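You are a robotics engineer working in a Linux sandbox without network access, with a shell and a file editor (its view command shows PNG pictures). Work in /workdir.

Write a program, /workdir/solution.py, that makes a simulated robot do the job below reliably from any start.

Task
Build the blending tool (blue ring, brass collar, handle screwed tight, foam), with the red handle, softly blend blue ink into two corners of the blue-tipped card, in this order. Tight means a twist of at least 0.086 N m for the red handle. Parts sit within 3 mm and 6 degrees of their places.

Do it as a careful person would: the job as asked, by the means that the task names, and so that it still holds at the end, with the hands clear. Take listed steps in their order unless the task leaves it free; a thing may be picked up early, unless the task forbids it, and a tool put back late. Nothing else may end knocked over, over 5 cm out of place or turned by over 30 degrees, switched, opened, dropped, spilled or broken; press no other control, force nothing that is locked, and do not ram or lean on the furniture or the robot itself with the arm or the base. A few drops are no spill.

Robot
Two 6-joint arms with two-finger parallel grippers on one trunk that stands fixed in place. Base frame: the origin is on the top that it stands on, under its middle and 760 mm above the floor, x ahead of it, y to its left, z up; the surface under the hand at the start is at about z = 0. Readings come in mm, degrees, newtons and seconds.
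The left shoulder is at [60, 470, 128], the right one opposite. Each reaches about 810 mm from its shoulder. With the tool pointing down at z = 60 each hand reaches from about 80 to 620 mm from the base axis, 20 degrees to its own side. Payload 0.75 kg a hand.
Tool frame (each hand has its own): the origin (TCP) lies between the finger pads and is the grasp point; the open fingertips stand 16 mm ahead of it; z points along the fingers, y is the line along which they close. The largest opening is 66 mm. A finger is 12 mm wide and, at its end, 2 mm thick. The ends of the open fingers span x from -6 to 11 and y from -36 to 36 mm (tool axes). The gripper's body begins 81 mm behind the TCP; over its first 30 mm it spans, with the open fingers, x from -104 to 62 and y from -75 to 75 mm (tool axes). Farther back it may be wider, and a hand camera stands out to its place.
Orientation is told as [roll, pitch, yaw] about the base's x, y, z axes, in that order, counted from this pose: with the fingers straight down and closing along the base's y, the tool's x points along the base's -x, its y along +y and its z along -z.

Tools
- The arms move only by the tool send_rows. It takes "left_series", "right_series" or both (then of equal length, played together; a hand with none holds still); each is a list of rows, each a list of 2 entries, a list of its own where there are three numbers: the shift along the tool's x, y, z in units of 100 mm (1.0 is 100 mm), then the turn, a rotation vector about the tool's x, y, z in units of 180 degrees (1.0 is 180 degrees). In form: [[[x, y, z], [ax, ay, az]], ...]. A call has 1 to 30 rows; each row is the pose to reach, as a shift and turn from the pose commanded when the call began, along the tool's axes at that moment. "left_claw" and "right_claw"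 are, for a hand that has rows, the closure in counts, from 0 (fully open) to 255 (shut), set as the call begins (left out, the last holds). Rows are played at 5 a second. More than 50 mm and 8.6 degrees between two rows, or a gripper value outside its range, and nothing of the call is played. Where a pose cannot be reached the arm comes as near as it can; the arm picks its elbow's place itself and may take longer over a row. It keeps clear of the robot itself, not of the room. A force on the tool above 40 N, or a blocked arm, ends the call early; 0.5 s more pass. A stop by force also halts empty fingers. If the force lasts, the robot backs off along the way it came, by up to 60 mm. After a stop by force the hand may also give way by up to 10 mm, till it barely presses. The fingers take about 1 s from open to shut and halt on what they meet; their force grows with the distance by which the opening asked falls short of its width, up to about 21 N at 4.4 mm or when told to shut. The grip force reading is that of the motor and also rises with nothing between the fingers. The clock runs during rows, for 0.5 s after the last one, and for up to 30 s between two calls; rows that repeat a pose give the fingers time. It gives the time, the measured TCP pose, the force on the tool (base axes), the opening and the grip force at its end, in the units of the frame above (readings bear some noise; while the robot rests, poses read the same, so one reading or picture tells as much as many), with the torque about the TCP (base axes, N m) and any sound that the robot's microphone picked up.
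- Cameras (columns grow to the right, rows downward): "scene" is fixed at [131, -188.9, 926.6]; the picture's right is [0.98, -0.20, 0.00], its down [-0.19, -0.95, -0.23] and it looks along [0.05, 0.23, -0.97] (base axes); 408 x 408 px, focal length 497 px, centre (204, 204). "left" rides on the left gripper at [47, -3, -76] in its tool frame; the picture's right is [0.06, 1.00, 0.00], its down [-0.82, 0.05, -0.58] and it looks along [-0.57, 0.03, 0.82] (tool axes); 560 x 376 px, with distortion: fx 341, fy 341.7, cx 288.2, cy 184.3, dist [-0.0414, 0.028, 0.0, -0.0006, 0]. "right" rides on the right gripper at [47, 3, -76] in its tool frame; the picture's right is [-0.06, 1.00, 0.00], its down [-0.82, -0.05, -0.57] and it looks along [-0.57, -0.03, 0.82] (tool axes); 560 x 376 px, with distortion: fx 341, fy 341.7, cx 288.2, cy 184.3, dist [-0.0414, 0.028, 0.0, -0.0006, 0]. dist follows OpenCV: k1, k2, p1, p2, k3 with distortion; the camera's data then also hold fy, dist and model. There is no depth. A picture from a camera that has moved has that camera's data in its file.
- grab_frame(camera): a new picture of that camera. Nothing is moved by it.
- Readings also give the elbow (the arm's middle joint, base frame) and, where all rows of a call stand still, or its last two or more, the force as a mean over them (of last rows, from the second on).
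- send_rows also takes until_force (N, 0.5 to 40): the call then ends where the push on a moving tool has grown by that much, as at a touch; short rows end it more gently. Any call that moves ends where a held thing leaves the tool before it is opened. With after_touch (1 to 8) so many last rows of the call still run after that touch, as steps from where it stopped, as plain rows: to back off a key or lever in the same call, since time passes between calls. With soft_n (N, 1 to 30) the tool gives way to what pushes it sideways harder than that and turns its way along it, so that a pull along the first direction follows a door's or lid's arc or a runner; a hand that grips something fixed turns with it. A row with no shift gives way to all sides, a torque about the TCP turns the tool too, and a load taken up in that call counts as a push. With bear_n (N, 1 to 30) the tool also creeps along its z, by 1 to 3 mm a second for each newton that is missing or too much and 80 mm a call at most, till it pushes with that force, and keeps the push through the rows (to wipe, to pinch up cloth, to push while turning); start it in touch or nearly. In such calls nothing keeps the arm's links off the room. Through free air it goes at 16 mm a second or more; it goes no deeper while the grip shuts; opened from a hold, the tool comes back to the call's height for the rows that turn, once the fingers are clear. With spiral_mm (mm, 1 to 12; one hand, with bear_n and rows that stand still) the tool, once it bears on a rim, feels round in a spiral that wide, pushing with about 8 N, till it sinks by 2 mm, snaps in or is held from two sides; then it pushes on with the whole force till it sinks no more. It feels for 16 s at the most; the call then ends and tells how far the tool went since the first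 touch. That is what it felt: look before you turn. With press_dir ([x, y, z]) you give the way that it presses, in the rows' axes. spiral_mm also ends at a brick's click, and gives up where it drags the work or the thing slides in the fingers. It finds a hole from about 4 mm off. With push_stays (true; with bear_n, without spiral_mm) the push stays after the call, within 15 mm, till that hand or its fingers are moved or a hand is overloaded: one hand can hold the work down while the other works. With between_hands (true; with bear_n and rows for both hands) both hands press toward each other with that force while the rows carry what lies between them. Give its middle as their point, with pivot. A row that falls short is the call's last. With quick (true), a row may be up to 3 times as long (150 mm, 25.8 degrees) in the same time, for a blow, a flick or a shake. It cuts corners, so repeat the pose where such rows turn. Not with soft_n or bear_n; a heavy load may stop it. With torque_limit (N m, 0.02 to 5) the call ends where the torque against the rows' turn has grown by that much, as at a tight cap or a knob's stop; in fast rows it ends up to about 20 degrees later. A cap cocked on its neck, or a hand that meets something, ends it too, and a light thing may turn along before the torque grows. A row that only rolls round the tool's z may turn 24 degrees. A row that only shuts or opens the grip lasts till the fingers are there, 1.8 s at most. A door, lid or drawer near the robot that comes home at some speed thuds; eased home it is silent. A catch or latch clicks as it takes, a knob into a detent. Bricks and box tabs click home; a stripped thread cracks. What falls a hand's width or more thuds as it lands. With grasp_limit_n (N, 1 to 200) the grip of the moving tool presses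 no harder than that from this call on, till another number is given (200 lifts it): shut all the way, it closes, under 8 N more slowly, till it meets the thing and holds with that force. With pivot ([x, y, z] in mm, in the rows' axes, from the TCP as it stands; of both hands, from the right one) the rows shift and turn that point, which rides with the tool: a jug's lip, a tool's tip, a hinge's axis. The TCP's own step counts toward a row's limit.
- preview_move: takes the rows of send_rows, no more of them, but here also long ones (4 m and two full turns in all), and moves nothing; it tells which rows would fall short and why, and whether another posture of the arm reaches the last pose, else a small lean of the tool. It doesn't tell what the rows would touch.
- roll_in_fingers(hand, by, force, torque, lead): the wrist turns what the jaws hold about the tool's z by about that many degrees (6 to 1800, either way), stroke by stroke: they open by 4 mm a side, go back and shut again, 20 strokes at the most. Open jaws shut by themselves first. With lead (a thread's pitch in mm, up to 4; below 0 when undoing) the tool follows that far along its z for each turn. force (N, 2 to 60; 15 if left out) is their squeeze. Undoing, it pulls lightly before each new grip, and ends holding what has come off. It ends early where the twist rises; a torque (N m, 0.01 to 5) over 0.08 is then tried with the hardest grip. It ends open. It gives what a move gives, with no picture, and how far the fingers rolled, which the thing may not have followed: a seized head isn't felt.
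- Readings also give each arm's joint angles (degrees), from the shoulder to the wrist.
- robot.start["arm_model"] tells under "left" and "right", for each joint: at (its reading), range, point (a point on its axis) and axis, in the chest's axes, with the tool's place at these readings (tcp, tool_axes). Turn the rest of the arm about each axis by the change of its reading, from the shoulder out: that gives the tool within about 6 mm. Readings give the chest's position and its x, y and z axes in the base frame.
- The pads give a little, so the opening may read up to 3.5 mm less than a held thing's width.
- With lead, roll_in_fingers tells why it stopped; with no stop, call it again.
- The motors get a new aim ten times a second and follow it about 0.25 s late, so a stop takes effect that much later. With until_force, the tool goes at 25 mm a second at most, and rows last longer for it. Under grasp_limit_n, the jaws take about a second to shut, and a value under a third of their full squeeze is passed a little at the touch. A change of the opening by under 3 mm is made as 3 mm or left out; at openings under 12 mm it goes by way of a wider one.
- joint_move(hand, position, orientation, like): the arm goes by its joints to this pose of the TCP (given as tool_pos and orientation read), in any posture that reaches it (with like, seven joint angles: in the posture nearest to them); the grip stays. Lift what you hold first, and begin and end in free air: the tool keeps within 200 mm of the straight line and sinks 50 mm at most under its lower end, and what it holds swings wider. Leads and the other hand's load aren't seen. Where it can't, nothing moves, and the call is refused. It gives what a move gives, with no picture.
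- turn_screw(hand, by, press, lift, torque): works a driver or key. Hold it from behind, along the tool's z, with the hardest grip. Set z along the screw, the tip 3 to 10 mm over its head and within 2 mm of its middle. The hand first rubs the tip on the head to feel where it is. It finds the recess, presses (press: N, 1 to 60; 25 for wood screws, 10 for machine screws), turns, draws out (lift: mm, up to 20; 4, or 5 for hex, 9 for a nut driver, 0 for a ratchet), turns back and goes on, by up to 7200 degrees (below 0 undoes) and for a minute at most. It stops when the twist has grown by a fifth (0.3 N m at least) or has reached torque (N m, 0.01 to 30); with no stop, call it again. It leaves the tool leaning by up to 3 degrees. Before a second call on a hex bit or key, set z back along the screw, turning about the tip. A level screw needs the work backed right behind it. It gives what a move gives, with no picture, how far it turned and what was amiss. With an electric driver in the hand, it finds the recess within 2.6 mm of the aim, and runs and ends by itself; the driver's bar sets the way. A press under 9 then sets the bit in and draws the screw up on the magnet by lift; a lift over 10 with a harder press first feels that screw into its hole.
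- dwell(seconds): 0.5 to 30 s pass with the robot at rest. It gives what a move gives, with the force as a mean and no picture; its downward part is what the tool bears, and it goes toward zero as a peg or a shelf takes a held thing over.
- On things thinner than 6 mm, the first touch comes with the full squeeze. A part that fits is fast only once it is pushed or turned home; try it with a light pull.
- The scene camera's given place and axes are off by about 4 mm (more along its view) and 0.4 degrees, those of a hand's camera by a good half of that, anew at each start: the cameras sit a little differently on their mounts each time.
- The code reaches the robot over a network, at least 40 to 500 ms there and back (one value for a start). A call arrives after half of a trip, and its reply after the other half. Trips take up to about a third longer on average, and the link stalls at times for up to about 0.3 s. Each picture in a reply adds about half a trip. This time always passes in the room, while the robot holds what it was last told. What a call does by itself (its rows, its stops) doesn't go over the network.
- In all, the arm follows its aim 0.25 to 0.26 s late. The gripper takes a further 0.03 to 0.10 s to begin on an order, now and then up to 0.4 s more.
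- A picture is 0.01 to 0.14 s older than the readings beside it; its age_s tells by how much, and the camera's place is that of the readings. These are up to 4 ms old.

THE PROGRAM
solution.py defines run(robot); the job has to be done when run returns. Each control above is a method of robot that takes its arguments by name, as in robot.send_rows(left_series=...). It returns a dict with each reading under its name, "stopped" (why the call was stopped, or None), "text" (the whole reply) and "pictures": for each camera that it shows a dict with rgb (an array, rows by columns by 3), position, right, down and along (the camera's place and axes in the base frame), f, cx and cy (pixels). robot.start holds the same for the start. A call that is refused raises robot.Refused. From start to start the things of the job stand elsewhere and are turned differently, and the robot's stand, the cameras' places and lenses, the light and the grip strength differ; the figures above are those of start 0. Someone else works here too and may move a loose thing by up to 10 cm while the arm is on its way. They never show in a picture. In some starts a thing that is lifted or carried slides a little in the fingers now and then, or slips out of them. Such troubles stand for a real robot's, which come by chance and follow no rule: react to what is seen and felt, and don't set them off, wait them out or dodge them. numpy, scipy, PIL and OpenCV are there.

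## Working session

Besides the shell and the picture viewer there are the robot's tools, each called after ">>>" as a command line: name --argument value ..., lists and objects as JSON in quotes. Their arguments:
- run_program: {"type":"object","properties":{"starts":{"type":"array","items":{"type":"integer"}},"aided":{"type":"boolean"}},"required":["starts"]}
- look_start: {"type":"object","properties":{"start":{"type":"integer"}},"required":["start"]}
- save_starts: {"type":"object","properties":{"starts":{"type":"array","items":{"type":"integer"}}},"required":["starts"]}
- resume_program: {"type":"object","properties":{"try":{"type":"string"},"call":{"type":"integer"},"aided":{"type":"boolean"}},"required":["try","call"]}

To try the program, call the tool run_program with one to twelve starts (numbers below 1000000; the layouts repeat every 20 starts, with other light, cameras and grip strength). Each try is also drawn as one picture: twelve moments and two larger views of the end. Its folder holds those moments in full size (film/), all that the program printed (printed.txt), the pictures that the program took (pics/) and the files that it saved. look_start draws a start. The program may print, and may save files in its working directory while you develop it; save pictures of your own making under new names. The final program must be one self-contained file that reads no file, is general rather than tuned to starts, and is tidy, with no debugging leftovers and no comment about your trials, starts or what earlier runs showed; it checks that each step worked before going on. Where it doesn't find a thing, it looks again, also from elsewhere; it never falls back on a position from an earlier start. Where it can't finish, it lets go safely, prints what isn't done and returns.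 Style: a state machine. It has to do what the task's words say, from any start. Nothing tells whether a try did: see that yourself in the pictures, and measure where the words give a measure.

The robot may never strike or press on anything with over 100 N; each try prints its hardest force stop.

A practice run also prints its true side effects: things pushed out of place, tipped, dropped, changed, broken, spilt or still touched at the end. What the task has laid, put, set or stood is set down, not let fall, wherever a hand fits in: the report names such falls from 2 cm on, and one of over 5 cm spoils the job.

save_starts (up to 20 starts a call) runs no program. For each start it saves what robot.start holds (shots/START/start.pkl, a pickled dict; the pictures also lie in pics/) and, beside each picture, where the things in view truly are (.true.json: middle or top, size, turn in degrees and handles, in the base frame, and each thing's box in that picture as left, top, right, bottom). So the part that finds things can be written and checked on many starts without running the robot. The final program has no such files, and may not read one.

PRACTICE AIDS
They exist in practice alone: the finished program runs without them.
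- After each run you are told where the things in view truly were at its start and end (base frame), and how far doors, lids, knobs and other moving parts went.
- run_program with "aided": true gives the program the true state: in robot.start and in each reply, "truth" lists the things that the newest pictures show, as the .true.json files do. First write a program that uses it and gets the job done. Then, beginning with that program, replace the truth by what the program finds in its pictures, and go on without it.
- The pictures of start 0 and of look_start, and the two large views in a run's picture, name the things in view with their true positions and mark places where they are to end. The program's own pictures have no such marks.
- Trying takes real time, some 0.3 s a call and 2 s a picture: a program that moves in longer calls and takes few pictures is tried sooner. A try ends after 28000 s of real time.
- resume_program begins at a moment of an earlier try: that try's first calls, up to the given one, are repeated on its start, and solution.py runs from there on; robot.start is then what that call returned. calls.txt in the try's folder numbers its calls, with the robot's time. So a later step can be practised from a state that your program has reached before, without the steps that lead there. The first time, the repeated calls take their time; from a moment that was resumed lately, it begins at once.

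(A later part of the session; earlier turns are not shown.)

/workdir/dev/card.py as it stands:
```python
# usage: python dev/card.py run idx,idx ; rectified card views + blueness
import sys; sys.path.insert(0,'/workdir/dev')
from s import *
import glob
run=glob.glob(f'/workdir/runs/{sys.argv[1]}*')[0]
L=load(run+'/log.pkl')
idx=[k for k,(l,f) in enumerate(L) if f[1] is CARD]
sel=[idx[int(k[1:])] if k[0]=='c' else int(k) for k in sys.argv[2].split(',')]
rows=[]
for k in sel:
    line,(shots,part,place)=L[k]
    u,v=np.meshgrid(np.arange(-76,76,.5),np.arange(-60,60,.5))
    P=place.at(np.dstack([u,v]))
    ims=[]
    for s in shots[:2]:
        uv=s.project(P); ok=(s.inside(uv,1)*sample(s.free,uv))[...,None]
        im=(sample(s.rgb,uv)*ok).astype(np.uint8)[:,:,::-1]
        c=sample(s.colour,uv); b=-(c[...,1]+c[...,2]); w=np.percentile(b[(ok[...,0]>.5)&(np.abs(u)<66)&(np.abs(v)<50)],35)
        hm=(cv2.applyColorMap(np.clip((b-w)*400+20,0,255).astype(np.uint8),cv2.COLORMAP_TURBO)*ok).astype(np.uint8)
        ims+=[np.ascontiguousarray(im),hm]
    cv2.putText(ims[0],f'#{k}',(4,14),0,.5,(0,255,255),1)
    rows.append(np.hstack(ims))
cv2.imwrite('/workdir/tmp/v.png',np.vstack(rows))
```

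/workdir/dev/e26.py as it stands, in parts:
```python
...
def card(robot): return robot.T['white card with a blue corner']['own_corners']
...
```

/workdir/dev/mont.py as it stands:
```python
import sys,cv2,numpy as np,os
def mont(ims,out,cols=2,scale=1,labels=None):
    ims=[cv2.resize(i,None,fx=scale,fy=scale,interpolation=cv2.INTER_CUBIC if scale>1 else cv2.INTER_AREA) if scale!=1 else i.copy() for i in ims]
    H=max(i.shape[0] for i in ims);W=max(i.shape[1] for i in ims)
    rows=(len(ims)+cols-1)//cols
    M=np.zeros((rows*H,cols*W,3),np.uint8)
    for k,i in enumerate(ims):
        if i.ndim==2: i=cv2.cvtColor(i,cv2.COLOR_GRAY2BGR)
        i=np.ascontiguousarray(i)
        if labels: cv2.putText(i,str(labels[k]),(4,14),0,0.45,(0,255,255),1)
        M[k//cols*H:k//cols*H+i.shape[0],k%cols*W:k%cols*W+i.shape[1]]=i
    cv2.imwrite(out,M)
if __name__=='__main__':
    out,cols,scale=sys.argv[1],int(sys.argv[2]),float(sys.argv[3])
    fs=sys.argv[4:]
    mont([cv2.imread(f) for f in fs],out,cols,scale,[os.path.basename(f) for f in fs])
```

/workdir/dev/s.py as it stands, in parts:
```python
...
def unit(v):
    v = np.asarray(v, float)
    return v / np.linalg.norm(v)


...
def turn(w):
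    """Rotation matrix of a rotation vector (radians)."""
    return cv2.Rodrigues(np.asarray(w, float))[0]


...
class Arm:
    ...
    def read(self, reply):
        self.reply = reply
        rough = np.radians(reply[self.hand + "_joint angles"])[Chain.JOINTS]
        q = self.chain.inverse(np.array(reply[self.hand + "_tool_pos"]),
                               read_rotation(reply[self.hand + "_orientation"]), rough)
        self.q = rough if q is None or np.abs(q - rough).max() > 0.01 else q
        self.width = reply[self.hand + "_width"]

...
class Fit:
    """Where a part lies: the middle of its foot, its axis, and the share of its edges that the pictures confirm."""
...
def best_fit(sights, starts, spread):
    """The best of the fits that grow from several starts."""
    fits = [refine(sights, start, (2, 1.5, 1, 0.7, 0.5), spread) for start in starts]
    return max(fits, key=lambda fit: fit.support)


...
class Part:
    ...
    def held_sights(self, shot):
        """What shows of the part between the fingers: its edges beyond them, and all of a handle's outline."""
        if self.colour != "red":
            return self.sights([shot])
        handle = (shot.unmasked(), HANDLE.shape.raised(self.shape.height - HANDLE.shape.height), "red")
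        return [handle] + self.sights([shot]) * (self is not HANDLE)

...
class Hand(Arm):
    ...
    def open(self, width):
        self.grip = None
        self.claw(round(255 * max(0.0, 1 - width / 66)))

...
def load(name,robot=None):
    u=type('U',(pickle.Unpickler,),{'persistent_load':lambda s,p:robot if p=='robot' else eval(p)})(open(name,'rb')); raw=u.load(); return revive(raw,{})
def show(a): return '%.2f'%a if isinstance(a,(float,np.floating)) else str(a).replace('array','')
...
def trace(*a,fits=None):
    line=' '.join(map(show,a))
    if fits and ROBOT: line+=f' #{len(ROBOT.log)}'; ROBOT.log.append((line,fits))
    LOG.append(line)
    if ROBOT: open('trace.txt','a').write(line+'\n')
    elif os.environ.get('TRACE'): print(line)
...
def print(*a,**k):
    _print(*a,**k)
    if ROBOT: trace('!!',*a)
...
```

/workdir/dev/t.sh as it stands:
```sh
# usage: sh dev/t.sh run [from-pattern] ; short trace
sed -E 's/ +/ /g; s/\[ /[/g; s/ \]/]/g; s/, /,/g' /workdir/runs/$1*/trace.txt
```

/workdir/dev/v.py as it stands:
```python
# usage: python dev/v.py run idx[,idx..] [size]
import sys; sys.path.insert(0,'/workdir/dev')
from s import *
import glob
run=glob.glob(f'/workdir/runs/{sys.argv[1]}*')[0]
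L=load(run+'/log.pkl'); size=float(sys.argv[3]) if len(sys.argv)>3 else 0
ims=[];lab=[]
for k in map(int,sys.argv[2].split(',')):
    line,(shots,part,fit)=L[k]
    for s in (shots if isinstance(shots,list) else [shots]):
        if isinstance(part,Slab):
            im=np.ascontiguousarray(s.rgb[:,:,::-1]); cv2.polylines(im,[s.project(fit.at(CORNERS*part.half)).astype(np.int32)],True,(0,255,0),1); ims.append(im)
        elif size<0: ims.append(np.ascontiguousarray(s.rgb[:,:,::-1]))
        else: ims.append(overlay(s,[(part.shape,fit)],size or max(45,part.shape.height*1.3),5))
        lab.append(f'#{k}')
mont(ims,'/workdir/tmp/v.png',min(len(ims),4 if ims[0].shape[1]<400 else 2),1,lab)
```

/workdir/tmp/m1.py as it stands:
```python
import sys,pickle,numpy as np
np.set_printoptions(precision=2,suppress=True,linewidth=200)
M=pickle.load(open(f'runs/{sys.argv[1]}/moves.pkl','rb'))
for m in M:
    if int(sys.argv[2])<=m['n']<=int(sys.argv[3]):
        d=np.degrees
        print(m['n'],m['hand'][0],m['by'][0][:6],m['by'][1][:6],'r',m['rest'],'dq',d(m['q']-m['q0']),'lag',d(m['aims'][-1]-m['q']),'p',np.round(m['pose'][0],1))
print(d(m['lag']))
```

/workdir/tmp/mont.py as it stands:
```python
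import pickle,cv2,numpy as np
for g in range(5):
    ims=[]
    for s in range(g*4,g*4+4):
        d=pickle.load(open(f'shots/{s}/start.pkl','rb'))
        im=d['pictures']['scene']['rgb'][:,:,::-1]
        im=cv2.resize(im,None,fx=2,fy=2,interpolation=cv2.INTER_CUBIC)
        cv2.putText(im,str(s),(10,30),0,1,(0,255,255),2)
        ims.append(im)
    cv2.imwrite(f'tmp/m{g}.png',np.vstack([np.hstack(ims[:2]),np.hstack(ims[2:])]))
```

View /workdir/tmp/v.png

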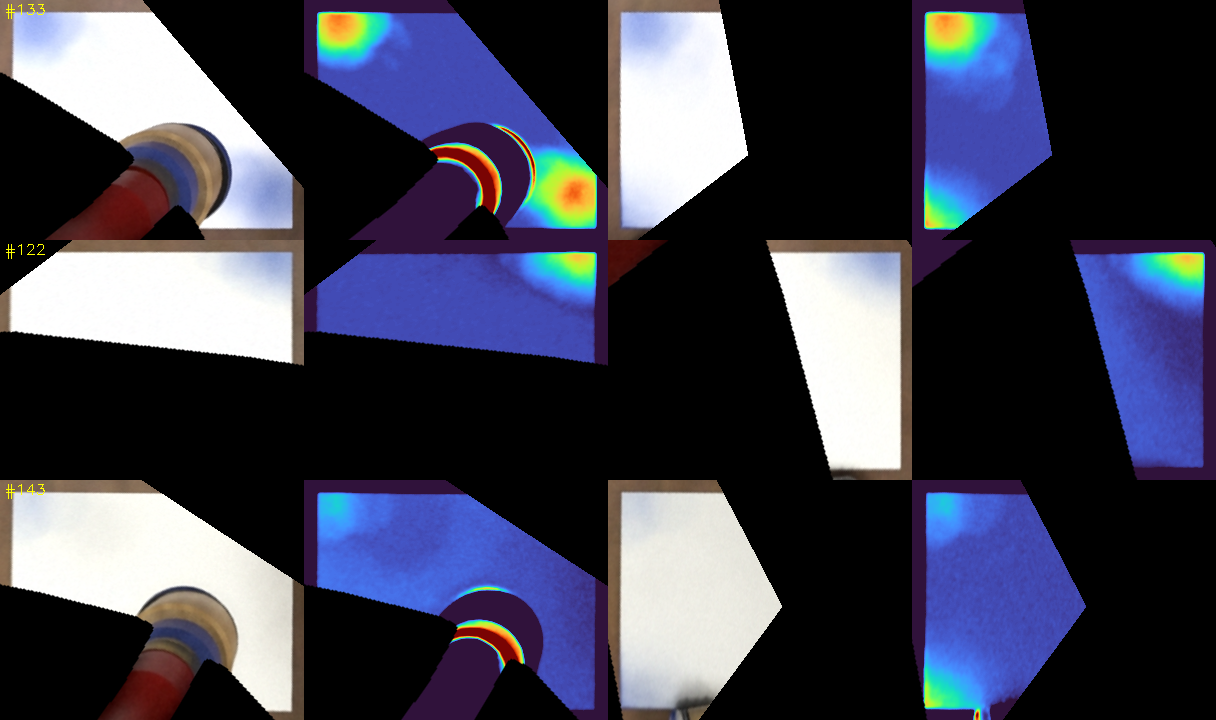

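```bash
cd /workdir && cat > tmp/t15.py <<'E'
import sys; sys.path.insert(0,'/workdir/dev')
from s import *
import glob,re
for run in ('046_start45','046_start44'):
    L=load(f'runs/{run}/log.pkl'); lines=open(f'runs/{run}/trace.txt').read().split('\n')
    last=None
    for l in lines:
        if l.startswith('grip tool with the foam'): last=int(l.split('#')[-1])
        if l.startswith('==') and last is not None:
            m=re.findall(r'ndle\[(-?\d+),(-?\d+),(-?\d+)\]t(\d+).*disc\[(-?\d+),(-?\d+),(-?\d+)\]',l)
            if not m: continue
            h=re.findall(r'head\[(-?\d+),(-?\d+),(-?\d+)\]',l)[0]
            t=np.array(m[0],float); ax=unit(t[:3]-np.array(h,float))
            shot,part,fit=L[last][1]; p,R=shot.tool; sights=part.held_sights(shot); tips=p+13*R[:,2]
            out=[]
            for spread in ((3,0.3,10),(3,3,10)):
                f=best_fit(sights,[Fit(tips+Q@(fit.foot-tips),Q@fit.axis) for Q in (turn(R[:,1]*math.radians(s)) for s in (-4,0,4))],spread)
                out+=[f.tilt,(R.T@f.axis)[:2]*57.3,(R.T@(f.foot-p))[2],f.support]
            print(last,'true',int(t[3]),(R.T@ax)[:2]*57.3,'| used',show(fit.tilt),(R.T@fit.axis)[:2]*57.3,show(fit.support),'|',*map(show,out))
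            last=None
E
python tmp/t15.py | sed -E 's/ +/ /g'
```

```text
74 true 1 [-0.56 1.06] | used 1.25 [1.36 0.73] 0.66 | 1.22 [1.42 0.81] 55.97 0.67 1.23 [1.44 0.81] 55.93 0.67
76 true 2 [-3.7 -0.51] | used 2.42 [1.36 0.73] 0.59 | 2.31 [1.28 0.65] 56.20 0.59 2.20 [1.13 0.67] 56.40 0.59
79 true 3 [-1.54 -2.85] | used 1.89 [1.36 0.73] 0.54 | 1.51 [0.56 0.91] 55.72 0.59 1.26 [-0.07 0.82] 56.55 0.61
82 true 4 [-1.84 -4.27] | used 1.87 [1.36 0.72] 0.53 | 0.89 [0.59 0.06] 55.40 0.61 0.76 [0.21 0.01] 55.89 0.63
85 true 2 [-1.03 -0.18] | used 1.15 [-0.56 -0. ] 0.61 | 1.34 [-0.92 -0.11] 55.98 0.64 1.39 [-0.98 -0.11] 56.05 0.64
88 true 3 [-3.11 -0.53] | used 0.93 [-0.56 -0. ] 0.58 | 0.99 [-0.85 -0.25] 56.59 0.60 1.21 [-1.1 -0.24] 56.94 0.60
91 true 4 [-2.76 -1.98] | used 0.49 [-0.56 -0. ] 0.52 | 1.62 [-1.73 0.12] 56.30 0.58 2.25 [-2.38 0.03] 57.26 0.61
94 true 3 [-1.85 -1.04] | used 0.82 [-0.57 -0. ] 0.52 | 1.92 [-1.77 0.03] 56.05 0.59 2.74 [-2.63 -0.02] 57.07 0.63
97 true 3 [-2.65 0.98] | used 0.48 [-0.57 -0. ] 0.55 | 1.18 [-1.39 0.05] 55.90 0.59 1.82 [-2.07 -0.02] 56.98 0.62
100 true 5 [-6.33 -0.56] | used 1.06 [-0.57 -0. ] 0.52 | 1.60 [-1.46 -0.08] 56.20 0.57 2.29 [-2.26 -0.12] 57.17 0.60
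103 true 2 [-2.17 -0.75] | used 3.74 [-3.99 0.37] 0.62 | 4.12 [-4.39 0.29] 56.99 0.64 4.16 [-4.44 0.28] 57.04 0.64
106 true 2 [-1.34 -2.74] | used 4.10 [-4. 0.36] 0.62 | 4.43 [-4.37 0.13] 56.96 0.65 4.60 [-4.54 0.11] 57.13 0.65
109 true 5 [-5.92 1.17] | used 3.67 [-4. 0.36] 0.60 | 3.97 [-4.38 -0.14] 56.87 0.66 4.15 [-4.56 -0.16] 57.10 0.66
112 true 2 [-1.95 -1.29] | used 4.13 [-4. 0.35] 0.56 | 4.59 [-4.57 -0.14] 57.24 0.62 4.87 [-4.86 -0.19] 57.59 0.62
115 true 3 [-2.67 -2.14] | used 3.96 [-4. 0.35] 0.59 | 4.55 [-4.65 -0.06] 56.89 0.64 4.79 [-4.89 -0.08] 57.17 0.64
118 true 4 [-2.8 -2.1] | used 3.90 [-4. 0.35] 0.58 | 4.74 [-4.85 0.41] 56.78 0.63 5.13 [-5.24 0.4 ] 57.18 0.64
121 true 8 [-7.05 0.27] | used 6.62 [-6.25 -0.21] 0.64 | 6.76 [-6.39 -0.29] 57.31 0.65 6.82 [-6.46 -0.29] 57.36 0.65
124 true 0 [ 0.35 -0.15] | used 6.61 [-6.25 -0.21] 0.65 | 6.69 [-6.32 -0.14] 57.42 0.65 6.73 [-6.36 -0.15] 57.47 0.66
128 true 2 [1.54 1.72] | used 1.02 [0.36 0. ] 0.59 | 1.86 [1.21 0.54] 59.25 0.69 2.03 [1.52 0.51] 58.51 0.70
130 true 1 [ 1.19 -1.14] | used 0.59 [0.36 0.01] 0.56 | 1.43 [1.03 0.54] 59.30 0.66 1.74 [1.45 0.51] 58.60 0.67
133 true 1 [-0.34 -1.68] | used 0.47 [0.36 0. ] 0.57 | 0.15 [ 0.38 -0.32] 59.22 0.60 0.32 [ 0.64 -0.32] 58.80 0.61
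136 true 1 [-0.82 0.06] | used 0.63 [0.35 0. ] 0.60 | 0.48 [ 0.27 -0.16] 58.15 0.61 0.49 [ 0.32 -0.14] 58.05 0.61
139 true 1 [-2.01 -1.27] | used 0.90 [0.35 0. ] 0.63 | 0.86 [0.18 0.04] 57.50 0.64 0.86 [ 0.29 -0.01] 57.15 0.65
142 true 4 [-3.26 -1.21] | used 0.25 [0.35 0. ] 0.63 | 0.24 [ 0.61 -0.03] 57.05 0.64 0.32 [ 0.72 -0.04] 56.83 0.64
43 true 1 [-0.05 0.34] | used 1.47 [0.12 0. ] 0.56 | 0.65 [0.81 0.48] 54.67 0.65 0.55 [1.03 0.5 ] 54.40 0.65
45 true 1 [-0.23 -0.42] | used 0.55 [0.12 0.01] 0.60 | 0.86 [0.15 0.36] 54.95 0.63 1.20 [0.62 0.44] 54.31 0.66
48 true 7 [-5.75 -0.08] | used 0.31 [0.12 0.01] 0.65 | 0.31 [0.06 0.06] 54.42 0.66 0.30 [0.08 0.06] 54.39 0.66
51 true 0 [-0.32 0.17] | used 7.72 [-8.02 0.12] 0.58 | 5.77 [-6.08 0.37] 53.87 0.63 5.26 [-5.57 0.39] 53.50 0.65
55 true 1 [0.47 0.3 ] | used 1.47 [ 1.73 -0.44] 0.63 | 1.46 [ 1.7 -0.48] 75.35 0.62 1.40 [ 1.64 -0.46] 75.48 0.63
57 true 6 [ 3.1 -4.97] | used 2.17 [ 1.73 -0.44] 0.65 | 2.01 [ 1.54 -0.51] 75.21 0.65 1.98 [ 1.51 -0.51] 75.28 0.66
60 true 0 [-0.42 -0.29] | used 4.94 [-5.35 -0.36] 0.61 | 4.41 [-4.82 -0.14] 76.68 0.63 3.90 [-4.31 -0.07] 75.86 0.64
64 true 0 [-1.06 1.08] | used 0.14 [-0.26 0. ] 0.60 | 0.75 [0.27 0.3 ] 57.02 0.68 0.94 [0.5 0.27] 56.69 0.69
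66 true 1 [-0.2 -0.39] | used 0.40 [-0.26 0. ] 0.60 | 0.86 [0.29 0.31] 57.33 0.64 1.00 [0.54 0.29] 56.97 0.64
69 true 0 [-0.24 -0.47] | used 0.48 [-0.26 0.01] 0.62 | 0.89 [0.27 0.26] 57.23 0.66 1.04 [0.53 0.24] 56.90 0.66
72 true 2 [-1.07 -0.65] | used 0.37 [-0.26 0.01] 0.66 | 0.32 [-0.2 -0.02] 57.22 0.65 0.28 [-0.16 -0.02] 57.17 0.65
75 true 4 [-4.05 -1.9 ] | used 0.22 [-0.26 0.01] 0.62 | 0.33 [-0.64 -0.09] 56.77 0.62 0.43 [-0.76 -0.1 ] 56.97 0.62
85 true 13 [-3.68 0. ] | used 11.50 [-2.5 -0.16] 0.61 | 11.68 [-2.68 -0.2 ] 56.82 0.60 11.73 [-2.73 -0.21] 56.89 0.60
87 true 4 [-4. -0.01] | used 2.68 [-2.5 -0.16] 0.62 | 2.81 [-2.63 -0.17] 57.17 0.62 2.92 [-2.74 -0.16] 57.33 0.61
90 true 2 [-1.52 1.7 ] | used 2.43 [-2.5 -0.16] 0.63 | 2.59 [-2.68 -0.08] 56.83 0.64 2.55 [-2.64 -0.07] 56.77 0.64
93 true 3 [-2.4 -1.56] | used 2.46 [-2.5 -0.16] 0.61 | 3.09 [-3.12 -0.26] 57.06 0.64 3.33 [-3.36 -0.23] 57.36 0.64
96 true 3 [-4.66 -0.86] | used 2.17 [-2.5 -0.16] 0.58 | 3.15 [-3.47 -0.32] 56.64 0.62 3.45 [-3.76 -0.36] 57.17 0.62
99 true 5 [-5.2 0.48] | used 2.34 [-2.5 -0.16] 0.53 | 3.68 [-3.85 -0.24] 56.76 0.61 4.08 [-4.24 -0.26] 57.30 0.63
102 true 4 [-4.52 1.1 ] | used 1.81 [-2.51 -0.16] 0.55 | 3.14 [-3.84 -0.2 ] 56.68 0.65 3.44 [-4.13 -0.2 ] 57.12 0.66
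105 true 3 [-3.03 -0.32] | used 5.60 [-5.5 -0.06] 0.61 | 5.82 [-5.72 -0.12] 57.11 0.64 5.75 [-5.65 -0.12] 57.04 0.64
108 true 7 [-7.06 -2.29] | used 5.16 [-5.5 -0.06] 0.61 | 6.09 [-6.42 -0.04] 56.84 0.64 6.26 [-6.6 -0.04] 57.14 0.64
111 true 0 [-0.31 -0.03] | used 8.66 [-8.94 0.05] 0.58 | 9.47 [-9.74 0.06] 57.25 0.64 9.31 [-9.58 0.04] 57.01 0.65
115 true 1 [-1.2 0.64] | used 0.57 [-0.43 0. ] 0.68 | 1.17 [0.34 0.25] 56.74 0.75 1.34 [0.57 0.24] 56.40 0.75
117 true 1 [-0.02 -0.77] | used 0.88 [-0.43 0. ] 0.64 | 1.09 [0.55 0.16] 56.85 0.74 1.20 [0.73 0.17] 56.33 0.74
120 true 2 [-0.63 1.9 ] | used 0.28 [-0.43 0.01] 0.64 | 0.39 [0.21 0.17] 57.12 0.69 0.60 [0.45 0.13] 56.80 0.69
123 true 2 [-1.8 -0.7] | used 0.54 [-0.43 0.01] 0.65 | 0.79 [-0.67 0.11] 57.23 0.65 0.80 [-0.67 0.11] 57.31 0.65
126 true 3 [-4.27 -1.48] | used 0.46 [-0.43 0.01] 0.64 | 0.44 [-0.6 -0.04] 56.96 0.64 0.48 [-0.72 -0.05] 57.15 0.64
129 true 2 [-2.54 -0.83] | used 0.43 [-0.43 0.01] 0.62 | 0.70 [-1. 0.29] 56.85 0.65 0.82 [-1.19 0.31] 57.17 0.65
132 true 2 [-1.57 0.48] | used 0.24 [-0.43 0.01] 0.64 | 0.53 [-0.79 0.1 ] 56.62 0.66 0.71 [-0.99 0.12] 56.91 0.66
```

```bash
cd /workdir && python tmp/m1.py 046_start45 680 692 | cut -c1-190; sh dev/t.sh 046_start45 | grep -B1 -A1 'foam seen' | cut -c1-250;  python tmp/m1.py 046_start44 398 414 | cut -c1-190; sh dev/t.sh 046_start44 | grep -B1 -A1 'foam seen' | cut -c1-250; python dev/v.py 046_start45 70,71,72,74 110
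```

```text
680 r follow move r 2 dq [-0.05 -1.3  -1.9  -0.04  3.5  -0.04] lag [ 0.18 -1.51 -0.66  0.49  0.36 -0.02] p [ 302.8 -138.8   72.3]
681 r follow travel r 2 dq [11.8  -9.55  6.18  0.51  3.46  0.81] lag [-0.06 -1.1  -0.36  0.56  0.39 -0.4 ] p [ 211.  -131.2  108.2]
683 r follow hover r 2 dq [-0.17  2.34  3.82  0.16 -7.58 -0.75] lag [-0.11  0.63 -0.24  0.57  0.6  -0.07] p [ 214.6 -128.8   74.5]
684 r trim hover r 1 dq [-0.02  0.    0.1  -0.04  0.12 -0.  ] lag [-0.09  0.63 -0.34  0.51  0.84 -0.07] p [ 214.4 -129.8   74. ]
685 r trim hover r 1 dq [-0.02  0.06 -0.07  0.06  0.29 -0.06] lag [-0.07  0.57 -0.27  0.4   0.7  -0.01] p [ 214.1 -130.4   73.9]
686 r lower foam r 1 dq [-0.04  0.42  0.06 -0.03  0.24 -0.04] lag [-0.03  0.69 -0.33  0.43  0.46  0.03] p [ 213.8 -132.    70.9]
687 r lower foam r 1 dq [-0.03  0.12 -0.06  0.03  0.08 -0.05] lag [ 0.    0.68 -0.27  0.4   0.38  0.07] p [ 213.9 -132.1   70.4]
688 r lower foam r 1 dq [ 0.08  0.13  0.08  0.02 -0.06  0.17] lag [-0.08  0.94 -0.35  0.38  0.44 -0.1 ] p [ 213.2 -132.2   69.2]
689 r lower foam r 1 dq [-0.01  0.01 -0.01 -0.    0.01  0.09] lag [-0.07  1.31 -0.34  0.38  0.44 -0.19] p [ 213.3 -132.2   69.2]
690 r lower foam r 1 dq [ 0.01  0.02 -0.01 -0.   -0.01  0.01] lag [-0.07  1.67 -0.33  0.38  0.45 -0.19] p [ 213.3 -132.1   69.1]
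691 r lower foam r 1 dq [-0.04  0.22 -0.12 -0.04  0.11 -0.23] lag [-0.03  1.83 -0.21  0.42  0.33  0.04] p [ 213.7 -132.2   68.2]
692 r follow move r 2 dq [-0.05 -2.57 -2.87 -0.08  5.46 -0.05] lag [-0.   -1.17 -0.93  0.49  0.47  0.09] p [ 213.8 -132.9   98.6]
[[-0.02 -0.57 -0.75 -0.27 -0.09 -0.22]
 [-0.08  1.07  0.09 -0.24  0.31  0.19]]
grip tool [0.44 0. 53.96] [0. -0. -1.] (([-0.45,0.4 ,54.73]),([0.,-0.,-1.]),0.63) (([-0.64,0.37,55.16]),([0.,-0.,-1.]),0.63) (([-0.72,0.71,54.46]),([0.01,-0.01,-1.]),0.68) 16.50 #70
foam seen [0.14 0.43 -0.] 0.75 #71
foam touch True [-0.69 -1.65 -1.14]
398 r follow hover r 2 dq [-0.25  2.8   3.89  0.32 -7.69  0.1 ] lag [-0.05  0.28  0.16  0.03  0.15  0.04] p [ 284.8 -241.6   76. ]
399 r trim hover r 1 dq [-0.15 -0.04  0.09  0.07  0.05 -0.18] lag [ 0.1   0.32  0.07 -0.18  0.43  0.22] p [ 284.7 -242.5   75.8]
400 r trim hover r 1 dq [ 0.03  0.04  0.08 -0.05  0.02  0.06] lag [ 0.07  0.28 -0.01 -0.15  0.6   0.16] p [ 284.4 -242.9   75.2]
401 r lower foam r 1 dq [-0.03  0.56  0.09 -0.2   0.34  0.01] lag [ 0.1   0.44 -0.1   0.05  0.26  0.15] p [ 283.3 -245.    71.7]
402 r lower foam r 1 dq [ 0.02  0.35 -0.08 -0.05  0.09  0.06] lag [ 0.08  0.39 -0.01  0.1   0.16  0.09] p [ 283.2 -245.1   70.2]
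403 r lower foam r 1 dq [-0.02  0.21  0.04  0.01 -0.03 -0.02] lag [ 0.09  0.63 -0.05  0.09  0.19  0.11] p [ 283.  -245.4   68.8]
404 r lower foam r 1 dq [-0.01  0.16 -0.16 -0.05  0.13  0.02] lag [0.1  0.92 0.1  0.15 0.06 0.09] p [ 283.4 -245.3   68.6]
405 r lower foam r 1 dq [-0.09  0.2   0.02  0.22 -0.09 -0.11] lag [ 0.19  1.17  0.08 -0.07  0.15  0.19] p [ 283.3 -245.2   67.4]
406 r lower foam r 1 dq [-0.02  0.51 -0.04  0.01 -0.02 -0.02] lag [ 0.21  1.12  0.12 -0.08  0.17  0.21] p [ 283.2 -245.4   64.8]
407 r lower foam r 1 dq [ 0.04  0.1   0.01  0.   -0.11  0.03] lag [ 0.17  1.48  0.11 -0.09  0.28  0.18] p [ 283.2 -245.1   64.2]
408 r lower foam r 1 dq [-0.    0.17 -0.18 -0.    0.23  0.01] lag [ 0.17  1.76  0.29 -0.08  0.05  0.17] p [ 283.3 -245.    64. ]
409 r follow move r 2 dq [ 0.32 -2.93 -2.94 -0.32  5.82  0.71] lag [-0.15 -1.26 -0.59  0.24  0.54 -0.53] p [ 282.7 -244.5   93.9]
410 r follow travel r 2 dq [ 24.36  26.11 -34.58  -0.52   8.83 -12.64] lag [ 0.07  0.21 -0.61  0.24  0.32 -0.56] p [220.7 -38.9  81.5]
411 r follow move r 2 dq [-0.03  1.13  1.17  0.04 -2.29 -0.62] lag [ 0.05  0.09  0.43  0.34 -0.54 -0.12] p [221.  -38.1  66.5]
412 r shift lower r 1 dq [ 0.    0.29  0.32  0.01 -0.61 -0.02] lag [ 0.04  0.11  0.5   0.32 -0.62 -0.09] p [221.  -38.   62.6]
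413 r shift lower r 1 dq [ 0.01  0.31  0.28 -0.02 -0.69 -0.01] lag [ 0.03 -0.07  0.4   0.34 -0.25 -0.08] p [221.1 -37.5  58.7]
414 r shift lower r 1 dq [-0.02 -0.04  0.52 -0.02 -0.57 -0.03] lag [ 0.06  0.11  0.06  0.36  0.01 -0.04] p [221.1 -38.3  56.5]
[[ 0.09 -1.71 -0.44  0.3  -0.16 -0.07]
 [ 0.1   0.06  0.32  0.31  0.22  0.08]]
grip tool [1.33 0. 54.] [-0.01 -0. -1.] (([1.31,0.31,54.58]),([-0.01,0. ,-1.]),0.66) (([1.15,0.29,55.02]),([-0.01,0. ,-1.]),0.66) (([0.78,0.25,55.09]),([0.01,0. ,-1.]),0.71) 16.50 #39
foam seen [0.25 -0.09 0.] 0.81 #40
foam touch True [-1.06 -2.14 -5.15]
```

View /workdir/tmp/v.png

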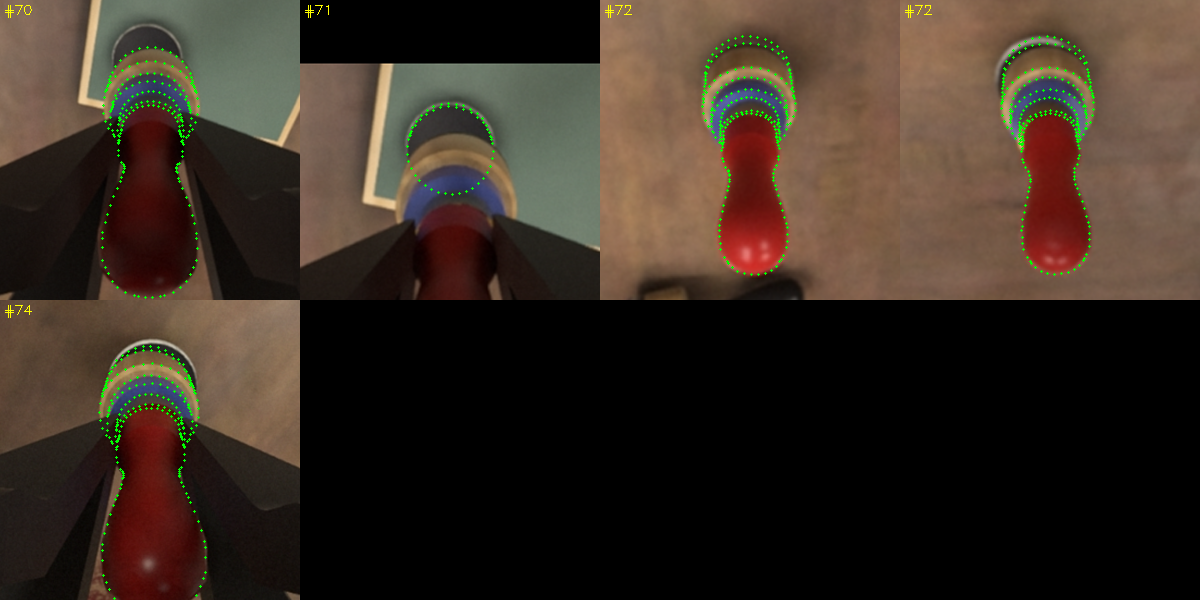

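```bash
cd /workdir && python tmp/m1.py 046_start45 282 322 | cut -c1-175; python tmp/m1.py 046_start44 426 436 | cut -c1-175; grep -n -i -A12 'def ink\|pad' dev/e1[5-9].py 2>/dev/null | grep -i 'bear\|until\|circle' | head
```

```text
282 r shift screw r 1 dq [ 0.03 -0.    0.02 -0.04 -0.12  0.05] lag [-0.08  0.77  0.25  0.82 -0.48 -0.29] p [233.6 -52.5  57. ]
285 r relax screw r 1 dq [ 0.05 -0.02 -0.01 -0.1  -0.01  0.09] lag [-0.1  -0.6  -0.19  0.76  0.17 -0.35] p [233.3 -51.9  56.2]
286 r claw open r 4 dq [-0.   -0.02  0.02  0.    0.   -0.  ] lag [-0.1  -0.58 -0.2   0.76  0.17 -0.34] p [233.3 -52.   56.3]
290 r follow hover r 2 dq [ 0.24 -1.02  0.88 -0.42 -0.77 -0.01] lag [ 0.06  0.39  0.23  0.6  -0.23 -0.08] p [233.5 -51.4  60.4]
291 r lower close_ r 1 dq [-0.    0.25  0.12  0.01 -0.05  0.  ] lag [ 0.06  0.66  0.11  0.59 -0.17 -0.08] p [233.2 -52.2  57.8]
292 r lower close_ r 1 dq [ 0.02  0.33  0.12  0.   -0.13  0.02] lag [ 0.04  0.58 -0.02  0.59 -0.04 -0.11] p [232.8 -52.7  54.6]
293 r claw shut r 6 dq [ 0.04  0.01  0.06 -0.04 -0.17 -0.04] lag [ 0.    0.57 -0.08  0.62  0.13 -0.07] p [232.7 -52.4  54.2]
294 r shift screw r 1 dq [-0.02 -0.03  0.03  0.07 -0.13 -0.05] lag [ 0.03  0.83  0.13  0.56 -0.22 -0.02] p [232.8 -52.1  54.3]
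297 r relax screw r 1 dq [-0.03 -0.01 -0.07  0.02  0.31  0.35] lag [-0.03 -0.65 -0.12  0.66 -0.21 -0.61] p [232.8 -53.2  53.8]
298 r claw open r 4 dq [ 0.05 -0.02 -0.02 -0.06 -0.09 -0.12] lag [-0.07 -0.63 -0.1   0.72 -0.12 -0.49] p [232.8 -52.7  54.1]
302 r follow hover r 2 dq [-0.09 -1.22  0.5   0.21  0.15  0.23] lag [-0.16  0.56  0.16  0.67 -0.1  -0.25] p [233.1 -52.5  61.1]
303 r trim hover r 1 dq [-0.    0.09 -0.03  0.04  0.03 -0.02] lag [-0.16  0.47  0.2   0.54 -0.35 -0.23] p [233.  -52.5  60.5]
304 r trim hover r 1 dq [-0.02  0.18  0.05 -0.04 -0.33  0.  ] lag [-0.14  0.28  0.14  0.47 -0.22 -0.23] p [233.5 -52.   58.8]
305 r lower close_ r 1 dq [-0.04  0.05  0.18  0.03 -0.45 -0.05] lag [-0.1   0.64 -0.03  0.44  0.23 -0.19] p [233.9 -51.7  57.6]
306 r lower close_ r 1 dq [-0.    0.53 -0.01  0.01  0.12 -0.  ] lag [-0.1   0.44 -0.02  0.43  0.11 -0.19] p [233.5 -52.6  53.4]
307 r claw shut r 6 dq [ 0.01  0.09 -0.09 -0.07  0.13  0.04] lag [-0.11  0.35  0.07  0.5  -0.02 -0.22] p [233.6 -52.7  53.1]
308 r shift screw r 1 dq [-0.05  0.04 -0.    0.03 -0.26 -0.06] lag [-0.06  0.54  0.31  0.47 -0.23 -0.17] p [234.3 -52.   52.8]
311 r relax screw r 1 dq [-0.02 -0.02  0.01 -0.    0.01  0.09] lag [-0.04 -0.61 -0.22  0.64  0.09 -0.35] p [234.9 -53.5  51.7]
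312 r claw open r 4 dq [ 0.   -0.05  0.05 -0.    0.01  0.  ] lag [-0.04 -0.55 -0.26  0.64  0.08 -0.35] p [234.7 -53.7  51.9]
316 r follow hover r 2 dq [-0.19 -1.32  0.45  0.22  0.45  0.06] lag [-0.11  0.68  0.    0.68  0.09 -0.23] p [235.3 -55.5  60.3]
317 r trim hover r 1 dq [-0.03  0.19  0.04  0.07 -0.04 -0.06] lag [-0.08  0.5  -0.04  0.68 -0.29 -0.17] p [235.2 -55.8  58.6]
318 r trim hover r 1 dq [ 0.    0.02  0.04 -0.01 -0.37  0.01] lag [-0.08  0.48 -0.08  0.78 -0.36 -0.18] p [235.6 -54.8  58.3]
319 r lower close_ r 1 dq [-0.01  0.23 -0.01 -0.01 -0.53  0.01] lag [-0.07  0.68 -0.06  0.79  0.17 -0.18] p [236.3 -53.4  56.6]
320 r lower close_ r 1 dq [ 0.04  0.4   0.03 -0.06  0.01  0.08] lag [-0.12  0.56 -0.09  0.86  0.16 -0.26] p [235.9 -54.   53.2]
321 r claw shut r 6 dq [-0.02  0.08 -0.03  0.04  0.04 -0.04] lag [-0.1   0.48 -0.07  0.82  0.11 -0.22] p [235.9 -54.1  52.7]
322 r shift screw r 1 dq [-0.02  0.02  0.05 -0.   -0.07 -0.01] lag [-0.08  0.69  0.12  0.82 -0.29 -0.21] p [236.  -54.2  52.3]
[[-0.02 -0.57 -0.75 -0.27 -0.09 -0.22]
 [-0.08  1.07  0.09 -0.24  0.31  0.19]]
426 r follow travel r 2 dq [ -81.78  -45.93   28.72    1.67   17.13 -111.6 ] lag [ 0.72  0.7  -0.96 -0.69  0.28  0.59] p [ 297.4 -479.4  280.3]
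427 l claw open r 4 dq [-0.12 -0.66 -0.52 -0.14  0.17 -0.05] lag [ 0.2   0.15 -0.14 -0.03  0.04  0.3 ] p [298.1 480.3 290.1]
429 l follow travel r 2 dq [ 75.36  62.06 -48.39  -0.2  -10.88  15.48] lag [-0.34  0.67 -2.08  0.82  1.08 -0.48] p [217.7 -38.4 114.8]
431 l follow hover r 2 dq [ 0.07  1.88  7.81 -0.12 -9.66 -0.12] lag [-0.53  0.08 -0.57  0.86  0.1  -0.44] p [218.7 -38.4  56.8]
432 l trim hover r 1 dq [-0.07  0.12  0.12 -0.36 -0.49 -0.08] lag [-0.46 -0.04 -0.69  0.64  0.04 -0.36] p [220.9 -38.8  55.1]
433 l trim hover r 1 dq [-0.02  0.02  0.1  -0.02 -0.22 -0.  ] lag [-0.44 -0.06 -0.79  0.55  0.02 -0.36] p [221.2 -39.   54.4]
434 l claw shut r 6 dq [-0.01  0.    0.01 -0.32 -0.06 -0.05] lag [-0.43 -0.06 -0.8   0.87  0.08 -0.31] p [222.4 -38.8  54.4]
435 l follow move r 2 dq [-0.03  0.08 -2.08  0.04  3.13 -0.03] lag [-0.41 -2.07 -1.4   0.84  0.76 -0.32] p [221.9 -37.2  64.4]
[[ 0.09 -1.71 -0.44  0.3  -0.16 -0.07]
 [ 0.1   0.06  0.32  0.31  0.22  0.08]]
```

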